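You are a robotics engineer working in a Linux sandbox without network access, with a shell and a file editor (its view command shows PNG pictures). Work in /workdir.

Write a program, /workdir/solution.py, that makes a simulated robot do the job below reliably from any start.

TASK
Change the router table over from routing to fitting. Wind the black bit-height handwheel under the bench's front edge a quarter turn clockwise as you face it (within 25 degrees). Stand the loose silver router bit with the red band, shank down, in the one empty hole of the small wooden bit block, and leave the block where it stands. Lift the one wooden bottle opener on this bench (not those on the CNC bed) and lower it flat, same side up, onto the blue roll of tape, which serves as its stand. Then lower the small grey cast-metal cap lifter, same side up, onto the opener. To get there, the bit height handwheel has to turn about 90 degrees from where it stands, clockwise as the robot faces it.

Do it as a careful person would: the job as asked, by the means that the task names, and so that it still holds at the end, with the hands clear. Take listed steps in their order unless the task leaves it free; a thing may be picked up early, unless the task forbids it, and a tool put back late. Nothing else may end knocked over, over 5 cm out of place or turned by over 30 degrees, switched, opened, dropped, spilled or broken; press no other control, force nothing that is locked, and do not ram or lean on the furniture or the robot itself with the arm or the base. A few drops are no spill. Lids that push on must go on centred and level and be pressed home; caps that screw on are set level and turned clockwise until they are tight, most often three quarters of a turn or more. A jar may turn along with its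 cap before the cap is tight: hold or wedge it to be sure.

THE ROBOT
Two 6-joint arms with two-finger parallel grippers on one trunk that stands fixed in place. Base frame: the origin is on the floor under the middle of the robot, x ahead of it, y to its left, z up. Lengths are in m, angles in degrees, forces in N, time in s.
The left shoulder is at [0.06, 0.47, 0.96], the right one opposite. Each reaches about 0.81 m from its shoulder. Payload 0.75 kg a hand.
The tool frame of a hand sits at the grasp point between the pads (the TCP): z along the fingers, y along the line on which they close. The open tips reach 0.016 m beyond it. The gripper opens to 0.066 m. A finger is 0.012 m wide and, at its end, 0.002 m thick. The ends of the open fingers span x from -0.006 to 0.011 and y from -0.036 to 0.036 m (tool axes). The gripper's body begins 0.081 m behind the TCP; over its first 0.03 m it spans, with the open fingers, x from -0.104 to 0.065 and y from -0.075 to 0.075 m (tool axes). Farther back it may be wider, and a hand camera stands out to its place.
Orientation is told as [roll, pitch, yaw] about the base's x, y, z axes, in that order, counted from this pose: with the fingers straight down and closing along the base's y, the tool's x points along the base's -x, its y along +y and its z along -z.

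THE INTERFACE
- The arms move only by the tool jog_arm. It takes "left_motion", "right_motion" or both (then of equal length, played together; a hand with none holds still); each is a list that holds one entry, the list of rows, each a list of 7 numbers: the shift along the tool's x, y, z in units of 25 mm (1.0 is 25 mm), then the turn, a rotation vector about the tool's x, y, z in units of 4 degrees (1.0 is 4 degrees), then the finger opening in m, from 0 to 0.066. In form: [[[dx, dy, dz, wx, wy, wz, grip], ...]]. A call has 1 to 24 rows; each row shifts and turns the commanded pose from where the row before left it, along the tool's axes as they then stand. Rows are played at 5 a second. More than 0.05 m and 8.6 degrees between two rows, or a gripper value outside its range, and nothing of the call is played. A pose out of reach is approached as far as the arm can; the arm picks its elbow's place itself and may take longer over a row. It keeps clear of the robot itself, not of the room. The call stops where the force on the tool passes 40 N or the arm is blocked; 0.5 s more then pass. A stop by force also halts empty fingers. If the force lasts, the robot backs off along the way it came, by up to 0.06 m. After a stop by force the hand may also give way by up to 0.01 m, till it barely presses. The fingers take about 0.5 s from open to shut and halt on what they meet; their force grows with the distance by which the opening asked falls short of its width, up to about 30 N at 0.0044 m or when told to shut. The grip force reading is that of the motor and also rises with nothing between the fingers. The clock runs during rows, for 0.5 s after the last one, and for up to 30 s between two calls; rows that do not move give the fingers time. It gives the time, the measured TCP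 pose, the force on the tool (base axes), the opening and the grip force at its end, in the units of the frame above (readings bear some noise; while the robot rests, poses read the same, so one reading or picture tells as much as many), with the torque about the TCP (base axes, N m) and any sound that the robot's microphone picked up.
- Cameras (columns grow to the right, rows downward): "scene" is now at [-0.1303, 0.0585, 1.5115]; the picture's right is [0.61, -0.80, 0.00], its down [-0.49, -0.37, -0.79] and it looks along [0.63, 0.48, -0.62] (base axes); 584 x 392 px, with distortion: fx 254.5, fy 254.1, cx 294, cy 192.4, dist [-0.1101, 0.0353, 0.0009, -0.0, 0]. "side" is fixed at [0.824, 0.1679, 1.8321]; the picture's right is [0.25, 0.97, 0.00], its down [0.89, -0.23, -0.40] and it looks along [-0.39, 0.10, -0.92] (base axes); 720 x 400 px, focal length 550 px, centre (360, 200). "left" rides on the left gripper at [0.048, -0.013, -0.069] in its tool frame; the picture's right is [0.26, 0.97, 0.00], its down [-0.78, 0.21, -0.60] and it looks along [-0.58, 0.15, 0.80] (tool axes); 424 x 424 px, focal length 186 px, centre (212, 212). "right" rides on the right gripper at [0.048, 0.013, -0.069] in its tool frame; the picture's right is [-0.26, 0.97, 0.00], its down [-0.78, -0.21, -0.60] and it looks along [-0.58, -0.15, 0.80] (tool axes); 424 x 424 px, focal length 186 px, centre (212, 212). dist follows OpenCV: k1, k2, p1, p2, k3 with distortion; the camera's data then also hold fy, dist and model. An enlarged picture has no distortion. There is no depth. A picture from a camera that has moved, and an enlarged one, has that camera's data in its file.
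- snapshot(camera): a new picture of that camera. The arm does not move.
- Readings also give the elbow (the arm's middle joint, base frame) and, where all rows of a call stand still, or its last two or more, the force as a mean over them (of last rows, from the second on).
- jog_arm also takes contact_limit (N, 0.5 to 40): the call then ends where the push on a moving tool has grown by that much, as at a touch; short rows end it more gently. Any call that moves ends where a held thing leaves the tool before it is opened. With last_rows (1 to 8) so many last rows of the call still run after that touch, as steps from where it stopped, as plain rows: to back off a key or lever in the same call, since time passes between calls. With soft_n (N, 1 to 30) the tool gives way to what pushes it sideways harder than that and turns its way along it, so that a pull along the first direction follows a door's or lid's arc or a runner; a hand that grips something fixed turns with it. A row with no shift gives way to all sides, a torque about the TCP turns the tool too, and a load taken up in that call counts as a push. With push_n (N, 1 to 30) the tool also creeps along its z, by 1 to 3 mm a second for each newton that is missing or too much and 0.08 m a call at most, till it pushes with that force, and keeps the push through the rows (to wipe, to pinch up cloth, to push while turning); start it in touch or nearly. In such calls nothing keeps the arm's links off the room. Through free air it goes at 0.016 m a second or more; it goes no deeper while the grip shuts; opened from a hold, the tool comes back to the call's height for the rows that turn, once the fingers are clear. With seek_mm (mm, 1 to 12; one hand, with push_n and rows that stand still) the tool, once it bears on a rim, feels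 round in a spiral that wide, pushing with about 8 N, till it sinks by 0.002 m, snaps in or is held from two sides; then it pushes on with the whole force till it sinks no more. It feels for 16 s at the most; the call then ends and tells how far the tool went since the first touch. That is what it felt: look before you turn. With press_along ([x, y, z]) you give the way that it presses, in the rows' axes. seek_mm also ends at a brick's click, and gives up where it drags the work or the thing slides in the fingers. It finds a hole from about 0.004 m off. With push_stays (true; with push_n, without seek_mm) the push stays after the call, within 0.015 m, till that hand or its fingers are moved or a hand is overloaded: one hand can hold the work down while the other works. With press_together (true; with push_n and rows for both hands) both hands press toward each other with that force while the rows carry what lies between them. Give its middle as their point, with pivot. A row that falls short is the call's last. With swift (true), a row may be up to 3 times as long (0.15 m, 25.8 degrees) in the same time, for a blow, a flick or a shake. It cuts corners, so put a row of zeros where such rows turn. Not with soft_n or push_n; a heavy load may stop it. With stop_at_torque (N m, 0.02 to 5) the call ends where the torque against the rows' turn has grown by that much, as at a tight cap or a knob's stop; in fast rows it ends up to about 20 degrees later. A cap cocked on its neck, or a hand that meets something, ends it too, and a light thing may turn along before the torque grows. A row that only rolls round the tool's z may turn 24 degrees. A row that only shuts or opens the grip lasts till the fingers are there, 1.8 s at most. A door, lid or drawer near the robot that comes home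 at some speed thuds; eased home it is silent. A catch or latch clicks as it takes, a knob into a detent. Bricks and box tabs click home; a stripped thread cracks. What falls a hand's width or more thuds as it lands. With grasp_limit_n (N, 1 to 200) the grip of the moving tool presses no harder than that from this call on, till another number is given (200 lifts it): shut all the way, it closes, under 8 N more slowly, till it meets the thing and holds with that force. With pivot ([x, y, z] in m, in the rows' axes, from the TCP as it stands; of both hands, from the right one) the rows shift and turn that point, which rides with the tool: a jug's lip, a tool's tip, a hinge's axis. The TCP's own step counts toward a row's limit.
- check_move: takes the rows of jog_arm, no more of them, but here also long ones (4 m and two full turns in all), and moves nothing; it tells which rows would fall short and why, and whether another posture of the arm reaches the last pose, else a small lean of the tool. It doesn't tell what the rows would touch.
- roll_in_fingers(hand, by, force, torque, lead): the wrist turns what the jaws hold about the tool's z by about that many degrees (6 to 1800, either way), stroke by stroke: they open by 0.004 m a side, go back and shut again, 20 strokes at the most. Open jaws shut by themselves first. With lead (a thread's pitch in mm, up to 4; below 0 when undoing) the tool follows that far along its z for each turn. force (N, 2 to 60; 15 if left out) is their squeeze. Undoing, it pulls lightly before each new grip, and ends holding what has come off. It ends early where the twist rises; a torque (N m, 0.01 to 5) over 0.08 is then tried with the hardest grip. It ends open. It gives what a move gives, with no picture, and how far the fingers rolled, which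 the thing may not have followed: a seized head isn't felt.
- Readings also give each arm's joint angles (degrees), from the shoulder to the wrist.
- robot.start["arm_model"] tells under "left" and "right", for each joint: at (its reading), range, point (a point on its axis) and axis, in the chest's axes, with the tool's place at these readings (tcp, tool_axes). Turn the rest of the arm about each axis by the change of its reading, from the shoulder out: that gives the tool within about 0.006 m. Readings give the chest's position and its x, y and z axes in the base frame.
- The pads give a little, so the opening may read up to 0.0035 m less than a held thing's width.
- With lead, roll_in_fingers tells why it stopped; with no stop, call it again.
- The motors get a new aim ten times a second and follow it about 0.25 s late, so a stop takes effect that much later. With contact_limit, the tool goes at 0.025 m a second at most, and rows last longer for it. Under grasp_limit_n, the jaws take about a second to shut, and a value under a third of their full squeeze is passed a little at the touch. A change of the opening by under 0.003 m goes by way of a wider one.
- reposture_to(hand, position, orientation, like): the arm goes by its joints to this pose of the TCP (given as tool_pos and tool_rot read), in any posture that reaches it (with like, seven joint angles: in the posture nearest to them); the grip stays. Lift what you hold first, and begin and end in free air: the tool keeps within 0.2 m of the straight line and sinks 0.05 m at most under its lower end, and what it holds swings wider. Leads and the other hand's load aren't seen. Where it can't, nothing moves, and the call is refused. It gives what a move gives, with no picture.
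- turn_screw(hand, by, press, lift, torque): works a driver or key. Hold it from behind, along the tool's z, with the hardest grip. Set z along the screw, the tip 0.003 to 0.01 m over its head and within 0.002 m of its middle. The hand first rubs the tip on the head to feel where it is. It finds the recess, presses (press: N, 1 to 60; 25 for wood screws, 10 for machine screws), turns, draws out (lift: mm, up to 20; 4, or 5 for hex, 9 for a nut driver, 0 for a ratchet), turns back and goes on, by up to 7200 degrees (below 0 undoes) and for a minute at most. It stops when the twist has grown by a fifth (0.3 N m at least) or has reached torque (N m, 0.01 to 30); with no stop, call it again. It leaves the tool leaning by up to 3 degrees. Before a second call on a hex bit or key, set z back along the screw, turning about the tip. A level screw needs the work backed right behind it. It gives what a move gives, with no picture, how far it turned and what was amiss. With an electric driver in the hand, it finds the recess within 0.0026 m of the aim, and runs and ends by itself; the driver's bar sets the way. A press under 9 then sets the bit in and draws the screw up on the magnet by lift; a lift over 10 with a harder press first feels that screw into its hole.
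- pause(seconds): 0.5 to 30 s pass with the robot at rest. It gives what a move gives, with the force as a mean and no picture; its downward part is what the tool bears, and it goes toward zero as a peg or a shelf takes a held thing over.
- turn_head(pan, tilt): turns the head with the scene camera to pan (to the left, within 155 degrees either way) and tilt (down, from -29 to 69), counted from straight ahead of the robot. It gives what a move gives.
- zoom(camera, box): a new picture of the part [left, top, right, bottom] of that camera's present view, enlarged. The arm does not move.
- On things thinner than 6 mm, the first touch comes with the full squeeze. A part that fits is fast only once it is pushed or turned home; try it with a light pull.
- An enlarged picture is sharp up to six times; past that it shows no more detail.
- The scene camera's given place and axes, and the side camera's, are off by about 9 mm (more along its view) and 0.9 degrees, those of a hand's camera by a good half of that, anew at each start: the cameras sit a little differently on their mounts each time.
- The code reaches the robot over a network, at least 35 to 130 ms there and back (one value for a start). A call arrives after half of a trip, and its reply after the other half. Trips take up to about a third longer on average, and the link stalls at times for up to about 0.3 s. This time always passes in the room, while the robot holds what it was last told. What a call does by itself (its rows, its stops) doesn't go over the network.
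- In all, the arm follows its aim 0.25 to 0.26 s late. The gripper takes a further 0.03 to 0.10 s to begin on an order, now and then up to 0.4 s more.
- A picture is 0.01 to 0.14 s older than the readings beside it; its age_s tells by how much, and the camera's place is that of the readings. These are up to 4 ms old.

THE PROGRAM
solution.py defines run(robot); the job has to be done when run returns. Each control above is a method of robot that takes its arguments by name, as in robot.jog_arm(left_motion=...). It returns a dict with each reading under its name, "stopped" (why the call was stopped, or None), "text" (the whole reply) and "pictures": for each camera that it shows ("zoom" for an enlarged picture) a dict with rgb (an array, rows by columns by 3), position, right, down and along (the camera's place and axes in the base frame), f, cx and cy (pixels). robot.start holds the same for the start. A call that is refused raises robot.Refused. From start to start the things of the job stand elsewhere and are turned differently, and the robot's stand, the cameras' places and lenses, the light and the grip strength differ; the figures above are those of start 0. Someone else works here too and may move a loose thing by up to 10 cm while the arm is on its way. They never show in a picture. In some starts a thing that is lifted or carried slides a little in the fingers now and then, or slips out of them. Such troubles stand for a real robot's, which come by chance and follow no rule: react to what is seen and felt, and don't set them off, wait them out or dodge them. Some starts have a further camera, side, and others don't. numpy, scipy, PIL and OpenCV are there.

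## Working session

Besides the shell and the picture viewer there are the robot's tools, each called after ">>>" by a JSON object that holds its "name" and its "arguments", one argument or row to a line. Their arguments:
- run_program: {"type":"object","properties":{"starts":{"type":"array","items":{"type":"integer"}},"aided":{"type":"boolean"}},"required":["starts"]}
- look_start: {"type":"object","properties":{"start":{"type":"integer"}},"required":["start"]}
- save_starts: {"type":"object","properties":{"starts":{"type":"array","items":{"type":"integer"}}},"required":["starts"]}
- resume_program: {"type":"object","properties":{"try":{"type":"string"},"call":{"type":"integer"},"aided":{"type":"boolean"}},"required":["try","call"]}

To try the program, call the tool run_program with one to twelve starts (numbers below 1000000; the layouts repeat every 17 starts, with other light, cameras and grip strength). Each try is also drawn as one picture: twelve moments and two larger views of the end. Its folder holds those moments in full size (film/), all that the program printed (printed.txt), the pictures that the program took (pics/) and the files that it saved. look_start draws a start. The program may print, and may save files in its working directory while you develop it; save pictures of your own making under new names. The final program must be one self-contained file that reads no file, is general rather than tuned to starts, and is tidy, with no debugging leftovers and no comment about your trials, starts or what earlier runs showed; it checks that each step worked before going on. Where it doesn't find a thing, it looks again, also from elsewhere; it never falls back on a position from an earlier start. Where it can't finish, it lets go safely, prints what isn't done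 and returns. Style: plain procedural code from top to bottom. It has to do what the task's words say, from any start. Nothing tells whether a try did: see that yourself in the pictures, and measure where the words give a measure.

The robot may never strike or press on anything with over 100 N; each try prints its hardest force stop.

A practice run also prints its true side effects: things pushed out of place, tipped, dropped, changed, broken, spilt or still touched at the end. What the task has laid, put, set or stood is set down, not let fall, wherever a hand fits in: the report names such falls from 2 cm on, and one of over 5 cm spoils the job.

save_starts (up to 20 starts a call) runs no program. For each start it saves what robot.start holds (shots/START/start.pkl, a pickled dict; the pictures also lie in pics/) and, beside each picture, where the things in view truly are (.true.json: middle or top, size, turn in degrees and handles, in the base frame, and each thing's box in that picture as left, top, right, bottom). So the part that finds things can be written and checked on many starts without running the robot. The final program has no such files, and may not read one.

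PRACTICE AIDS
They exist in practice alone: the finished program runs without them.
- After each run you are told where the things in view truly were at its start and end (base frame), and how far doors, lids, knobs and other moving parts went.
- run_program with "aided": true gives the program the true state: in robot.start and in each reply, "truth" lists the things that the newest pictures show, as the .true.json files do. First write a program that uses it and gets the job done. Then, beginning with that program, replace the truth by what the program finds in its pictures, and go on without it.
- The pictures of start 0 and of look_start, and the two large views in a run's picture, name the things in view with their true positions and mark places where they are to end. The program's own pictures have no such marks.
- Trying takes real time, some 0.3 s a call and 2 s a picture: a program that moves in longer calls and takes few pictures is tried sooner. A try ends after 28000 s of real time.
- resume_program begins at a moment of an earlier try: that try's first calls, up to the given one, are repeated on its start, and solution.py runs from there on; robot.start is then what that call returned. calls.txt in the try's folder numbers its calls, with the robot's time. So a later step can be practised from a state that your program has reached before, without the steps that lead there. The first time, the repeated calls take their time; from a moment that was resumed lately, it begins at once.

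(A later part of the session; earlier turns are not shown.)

View /workdir/v/a.png

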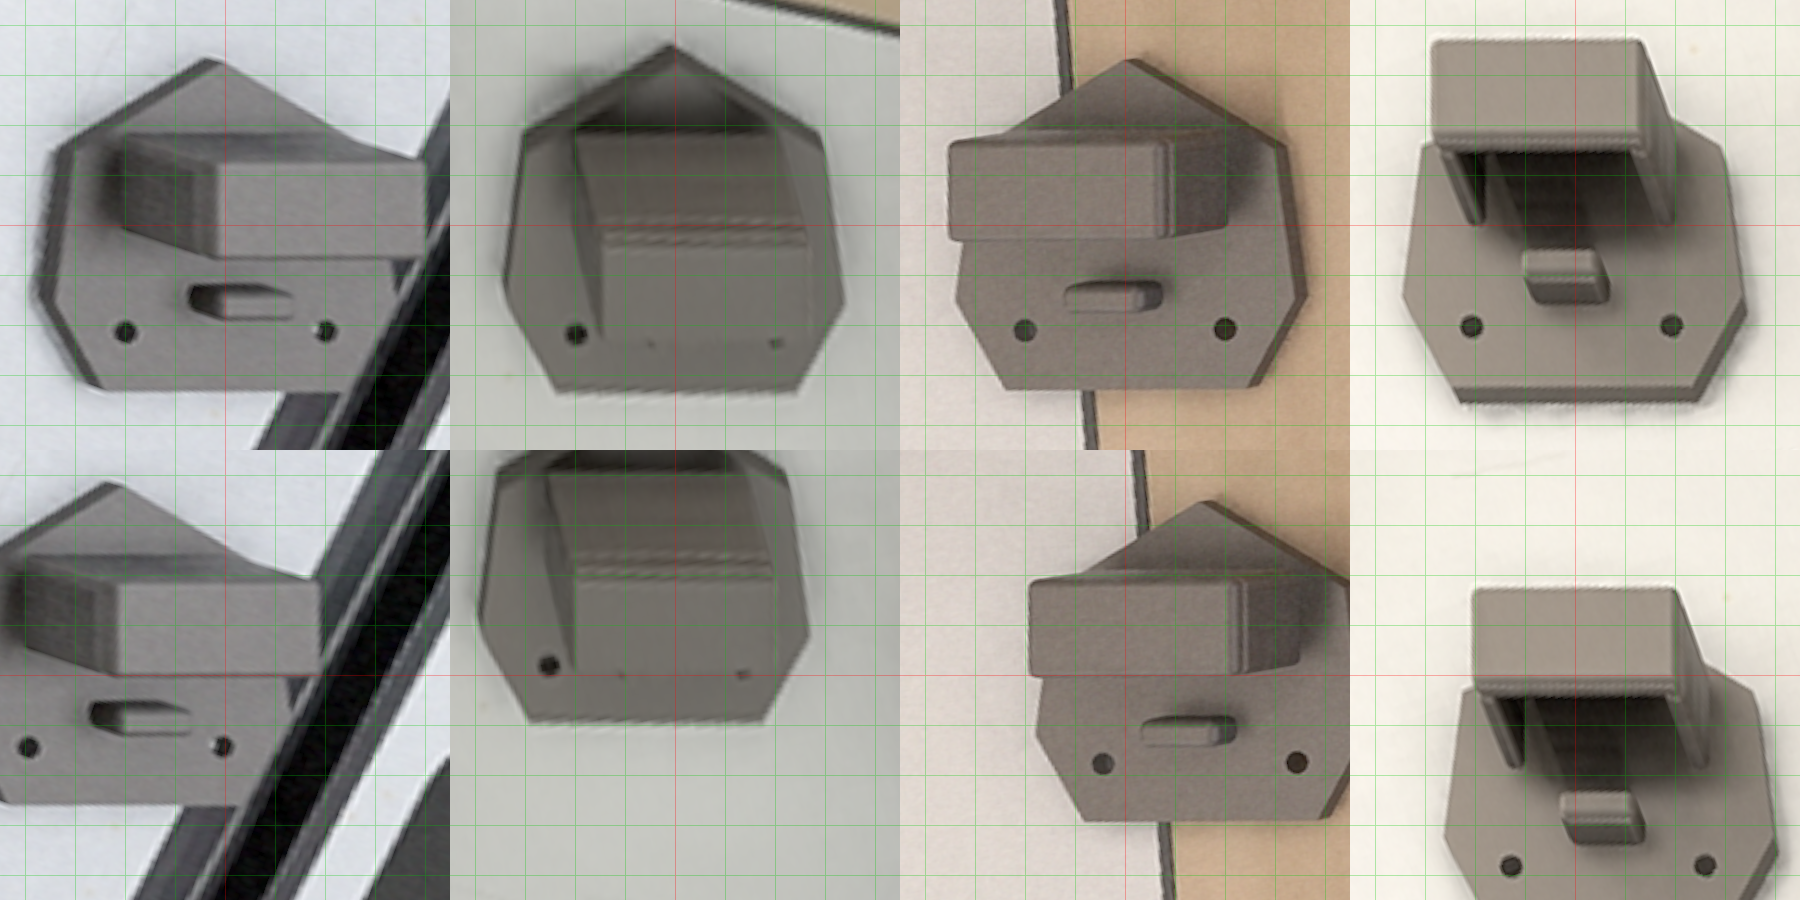

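View /workdir/v/b.png

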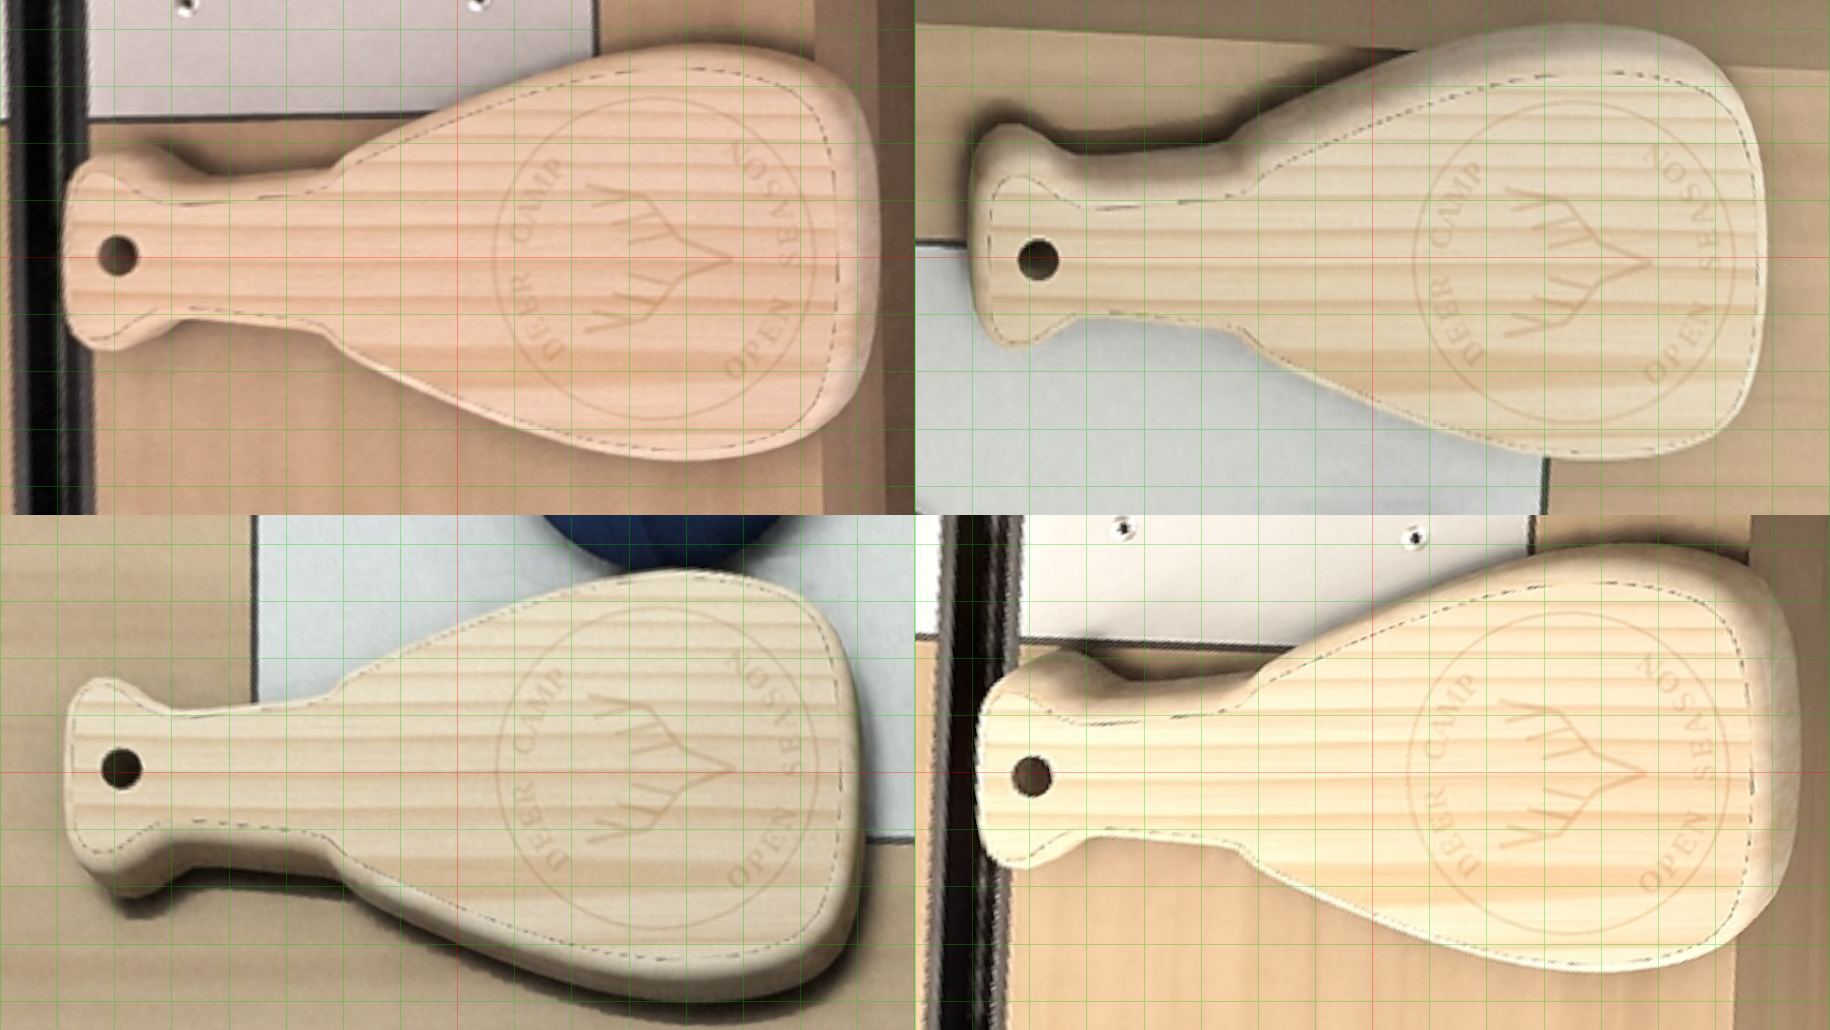

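```bash
cd /workdir; ls; ls dev runs | head -100; cat build.sh; cat src/a_geom.py; cat src/b_motion.py
```

```text
__pycache__
build.sh
dev
mont.py
pics
runs
shots
solution.py
src
start0
truthlib.py
v
dev:
b1.py
b2.py
debug.py
e1.py
e10.py
e11.py
e12.py
e2.py
e3.py
e4.py
e5.py
e6.py
e7.py
e8.py
e9.py
eye.pkl
f1.py
f2.py
g1.py
h1.py
h2.py
h3.py
h4.py
h5.py
h6.py
hand.pkl
hand2.pkl
j1.py
j2.py
kin.py
lib.py
m0.py
o1.py
t.py
t2.py
t3.py
t4.py
tools.py
vis.py

runs:
002_start1
003_start1
004_start16
004_start2
004_start3
004_start8
005_start2
006_start14
006_start2
006_start3
007_start2
008_start2
009_start1
009_start11
009_start4
010_start2
011_start2
012_start0
013_start9
014_start13
014_start6
015_start0
015_start1
015_start10
015_start11
015_start16
015_start5
015_start8
015_start9
#!/bin/bash
# build.sh [experiment.py]  -> debug build;  build.sh final -> clean build
cd /workdir
if [ "$1" = final ]; then cat src/*.py | grep -v '#D$' > solution.py
else cat src/*.py dev/debug.py $1 > solution.py; fi
python3 -m py_compile solution.py && wc -l solution.py
import itertools

import cv2
import numpy as np
from scipy.ndimage import gaussian_filter1d, maximum_filter1d
from scipy.spatial.transform import Rotation

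inv = np.linalg.inv
norm = np.linalg.norm
X, Y, Z = np.eye(3)


# ---------------------------------------------------------------- geometry

def rigid(place=(0, 0, 0), rotation=(0, 0, 0)):
    """A 4x4 pose from a place and a rotation vector in radians."""
    pose = np.eye(4)
    pose[:3, :3] = cv2.Rodrigues(np.array(rotation, float))[0]
    pose[:3, 3] = place
    return pose


def turn(axis, degrees):
    return rigid(rotation=axis * np.radians(degrees))


def nudged(pose, change):
    """The pose shifted by change[:3] and turned about its own origin by change[3:6]."""
    result = rigid(rotation=change[3:6]) @ pose
    result[:3, 3] = pose[:3, 3] + change[:3]
    return result


def rotation_of(pose):
    return Rotation.from_matrix(pose[:3, :3]).as_rotvec()


def carried(pose, points):
    return np.asarray(points) @ pose[:3, :3].T + pose[:3, 3]


def raised(pose, height):
    return rigid(Z * height) @ pose


def wrapped(degrees):
    return (degrees + 180) % 360 - 180


def bearing(vector):
    return np.degrees(np.arctan2(vector[1], vector[0]))


def line(start, end, step):
    """Poses on the straight way to end; a turn counts as the arc of a 0.25 m lever."""
    change = np.r_[end[:3, 3] - start[:3, 3], rotation_of(end @ inv(start))]
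    count = int(max(norm(change[:3]), 0.25 * norm(change[3:])) / step) + 1
    return [nudged(start, change * (i + 1) / count) for i in range(count)]


# ---------------------------------------------------------------- the arms

SIDE = {"left": -1, "right": 1}
SHOULDER = {"left": np.array([0.06, 0.47, 0.96]), "right": np.array([0.06, -0.47, 0.96])}
UPPER_ARM, FOREARM, HAND_LENGTH = np.array([0.0595, 0, 0.3]), 0.3, 0.1997
JOINT_LOW = np.array([-175, -104, 2, -175, -105, -175])
JOINT_HIGH = np.array([175, 70, 178, 175, 126, 175])
FINGERS_DOWN = turn(Y, 180)
OPEN = 0.066
CAMERA_MOUNT = {"left": rigid((0.0477, -0.0125, -0.069), (-0.5442, -0.4186, 1.264)),
                "right": rigid((0.0477, 0.0125, -0.069), (-0.4484, -0.583, 1.7588))}
# How far an arm's errors may be off at first, and how much they may change from one look to the next.
FIRST_DOUBT = np.array([0.7, 0.7, 0.7, 2.5, 2.5, 2.5, 0.008, 0.008, 0.005, 0.003, 0.003, 0.01])
FRESH_DOUBT = np.array([0.03, 0.03, 0.03, 0.15, 0.15, 0.15, 0.0006, 0.0006, 0.0006, 0, 0, 0])


def forward(hand, joints):
    side = SIDE[hand]
    elbow = rigid(SHOULDER[hand]) @ turn(Z, side * joints[0]) @ turn(Y, joints[1]) @ rigid(UPPER_ARM)
    wrist = elbow @ turn(Y, joints[2]) @ rigid(Z * FOREARM) @ turn(Z, side * joints[3])
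    return wrist @ turn(Y, joints[4]) @ turn(Z, side * joints[5]) @ rigid(Z * HAND_LENGTH)


def inverse(hand, pose):
    """Joint angles for a tool pose in the base frame; out of reach, the elbow comes out straight."""
    wrist = pose[:3, 3] - HAND_LENGTH * pose[:3, 2] - SHOULDER[hand]
    upper, crook = norm(UPPER_ARM), np.arctan2(UPPER_ARM[0], UPPER_ARM[2])
    bend = np.arccos(np.clip((wrist @ wrist - upper ** 2 - FOREARM ** 2) / (2 * upper * FOREARM), -1, 1))
    lean = np.arctan2(norm(wrist[:2]), wrist[2]) - np.arctan2(FOREARM * np.sin(bend), upper + FOREARM * np.cos(bend))
    rest = inv(turn(Z, bearing(wrist)) @ rigid(rotation=Y * (lean + bend))) @ pose
    side = SIDE[hand]
    return np.array([side * bearing(wrist), np.degrees(lean - crook), np.degrees(bend + crook),
                     side * bearing(rest[:2, 2]), np.degrees(np.arccos(np.clip(rest[2, 2], -1, 1))),
                     side * bearing([-rest[2, 0], rest[2, 1]])])


def new_arm(robot, hand):
    """All that is known of an arm. Its errors are six joint offsets and a shift and turn of its foot."""
    angles = Rotation.from_euler("xyz", robot.start[hand + "_tool_rot"], degrees=True)
    joints = inverse(hand, rigid(robot.start[hand + "_tool_pos"], angles.as_rotvec()) @ FINGERS_DOWN)
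    return dict(robot=robot, hand=hand, base=np.eye(4), joints=joints, command=joints, in_step=False,
                trim=np.zeros(6), grip=OPEN, width=robot.start[hand + "_grip_width"], mount=CAMERA_MOUNT[hand],
                errors=np.zeros(12), doubt=np.diag(FIRST_DOUBT ** 2), calibrated=False)


def true_pose(arm, joints, errors):
    """The tool's pose in the bench frame when its joints read these angles."""
    return nudged(arm["base"], errors[6:]) @ forward(arm["hand"], joints + errors[:6])


def tool_pose(arm):
    return true_pose(arm, arm["joints"], arm["errors"])


def joints_for(arm, pose):
    return inverse(arm["hand"], inv(nudged(arm["base"], arm["errors"][6:])) @ pose) - arm["errors"][:6]


def shoulder_of(arm):
    return carried(arm["base"], SHOULDER[arm["hand"]])


def take_reading(arm, reading):
    hand = arm["hand"]
    angles = Rotation.from_euler("xyz", reading[hand + "_tool_rot"], degrees=True)
    arm["joints"] = inverse(hand, rigid(reading[hand + "_tool_pos"], angles.as_rotvec()) @ FINGERS_DOWN)
    arm["width"] = reading[hand + "_grip_width"]


# ---------------------------------------------------------------- moving

ROW_TIME = 0.2
CREEP_TIME = np.array([8, 35, 6, 0.5, 0.5, 0.5])
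PARKED = np.array([-55.0, -20, 100, 0, 100, 0])
TRAVEL_HEIGHT = 0.13


def with_lead(arm, joints, speed):
    """The command that makes the soft joints pass these angles at this speed, against sag and friction."""
    lever = carried(turn(Y, joints[1]), UPPER_ARM)[0]
    sag = np.array([0, 0.6 + 2.6 * lever, 0.28, 0, 0.1, 0])
    rising = np.array([0.1, 0.55 + 1.2 * lever, 0.28, 0.1, 0.1, 0.1])
    falling = np.array([0.1, 0.75 + 3.6 * lever, 0.36, 0.1, 0.1, 0.1])
    return joints - sag + arm["trim"] + np.clip(speed * CREEP_TIME, -falling, rising)


def play(arm, commands, **options):
    """Sends joint commands as rows; tells whether all of them were played."""
    hand, rows = arm["hand"], []
    last = forward(hand, arm["command"])
    for command in commands:
        for pose in line(last, forward(hand, command), 0.037):
            step = inv(last) @ pose
            rows.append(np.r_[step[:3, 3] / 0.025, np.degrees(rotation_of(step)) / 4, arm["grip"]].round(7).tolist())
            last = pose
    for first in range(0, len(rows), 24):
        reading = arm["robot"].jog_arm(**{hand + "_motion": [rows[first:first + 24]]}, **options)
        take_reading(arm, reading)
        arm["reading"] = reading  #D
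        if reading["stopped"]:
            log("STOP", reading["text"])  #D
            arm.update(command=with_lead(arm, arm["joints"], 0), in_step=False)
            return False
    arm["command"] = commands[-1]
    return True


def follow(arm, path):
    """Leads the joints along the path, a row to a step, and leaves them at rest without strain."""
    path = np.vstack([arm["joints"], path])
    speeds = np.diff(path, axis=0) / ROW_TIME * (len(path) - 1) / (len(path) + 3)
    commands = [with_lead(arm, joints, speed) for joints, speed in zip(path, [speeds[0], *speeds])]
    played = play(arm, commands + commands[-1:] * 3 + [with_lead(arm, path[-1], 0)])
    record("follow", arm["hand"], path[0], path[-1], speeds[-1], commands[-1], arm["joints"], arm["width"])  #D
    return played


def move(arm, pose, step=0.02, within=0.003):
    """Goes straight to the pose and corrects what the joints fall short; tells whether it got there."""
    for attempt in range(5):
        if attempt:
            arm["trim"][:3] = np.clip(arm["trim"] + 0.5 * (joints_for(arm, pose) - arm["joints"]), -1, 1)[:3]
        if not follow(arm, [joints_for(arm, between) for between in line(tool_pose(arm), pose, step)]):
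            return False
        log("  move", arm["hand"], pose[:3, 3], "miss", (tool_pose(arm)[:3, 3] - pose[:3, 3]) * 1e3, arm["trim"][:3])  #D
        if norm(tool_pose(arm)[:3, 3] - pose[:3, 3]) < within:
            return True
    return False


def set_grip(arm, opening, **options):
    arm["grip"] = float(opening)
    play(arm, [arm["command"]] * 3, **options)


def overhead(arm, pose, height=TRAVEL_HEIGHT):
    """The pose raised to the height, and drawn toward the shoulder as far as the arm's reach asks."""
    pose = raised(pose, max(0, height - pose[2, 3]))
    wrist = carried(pose, -HAND_LENGTH * Z) - shoulder_of(arm)
    excess = max(0, 1 - np.sqrt(0.585 ** 2 - wrist[2] ** 2) / norm(wrist[:2]))
    return rigid(-excess * wrist * [1, 1, 0]) @ pose


def swing(arm, joints):
    """Rises clear of the bench and goes to the posture joint by joint, without dipping on the way."""
    now = tool_pose(arm)
    path = [joints_for(arm, pose) for pose in line(now, overhead(arm, now), 0.025)]
    poses = [true_pose(arm, between, arm["errors"]) for between in np.linspace(path[-1], joints, 9)]
    count = int(sum(len(line(a, b, 0.001)) for a, b in zip(poses, poses[1:])) / 30) + 2
    heights = np.linspace(poses[0][2, 3], poses[-1][2, 3], count)
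    for between, height in zip(np.linspace(path[-1], joints, count)[1:], heights[1:]):
        pose = true_pose(arm, between, arm["errors"])
        path.append(joints_for(arm, overhead(arm, pose, height)) if pose[2, 3] < height - 0.005 else between)
    return follow(arm, path)


def travel(arm, pose):
    return swing(arm, joints_for(arm, overhead(arm, pose)))


def get_in_step(arm):
    """Rows count from the robot's own last command; a move to an absolute pose makes that known again."""
    pose = forward(arm["hand"], arm["command"])
    angles = Rotation.from_matrix((pose @ FINGERS_DOWN)[:3, :3]).as_euler("xyz", degrees=True)
    try:
        take_reading(arm, arm["robot"].reposture_to(hand=arm["hand"], position=pose[:3, 3].tolist(),
                                                    orientation=angles.tolist(),
                                                    like=np.insert(arm["command"], 2, 0).tolist()))
        arm.update(in_step=True, trim=np.zeros(6))
    except arm["robot"].Refused as refusal:
        print("The arm carries on from its readings:", refusal)


def park(arm):
    if abs(arm["joints"] - PARKED).max() > 6:
        swing(arm, PARKED)
    if not arm["in_step"]:
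        get_in_step(arm)
```

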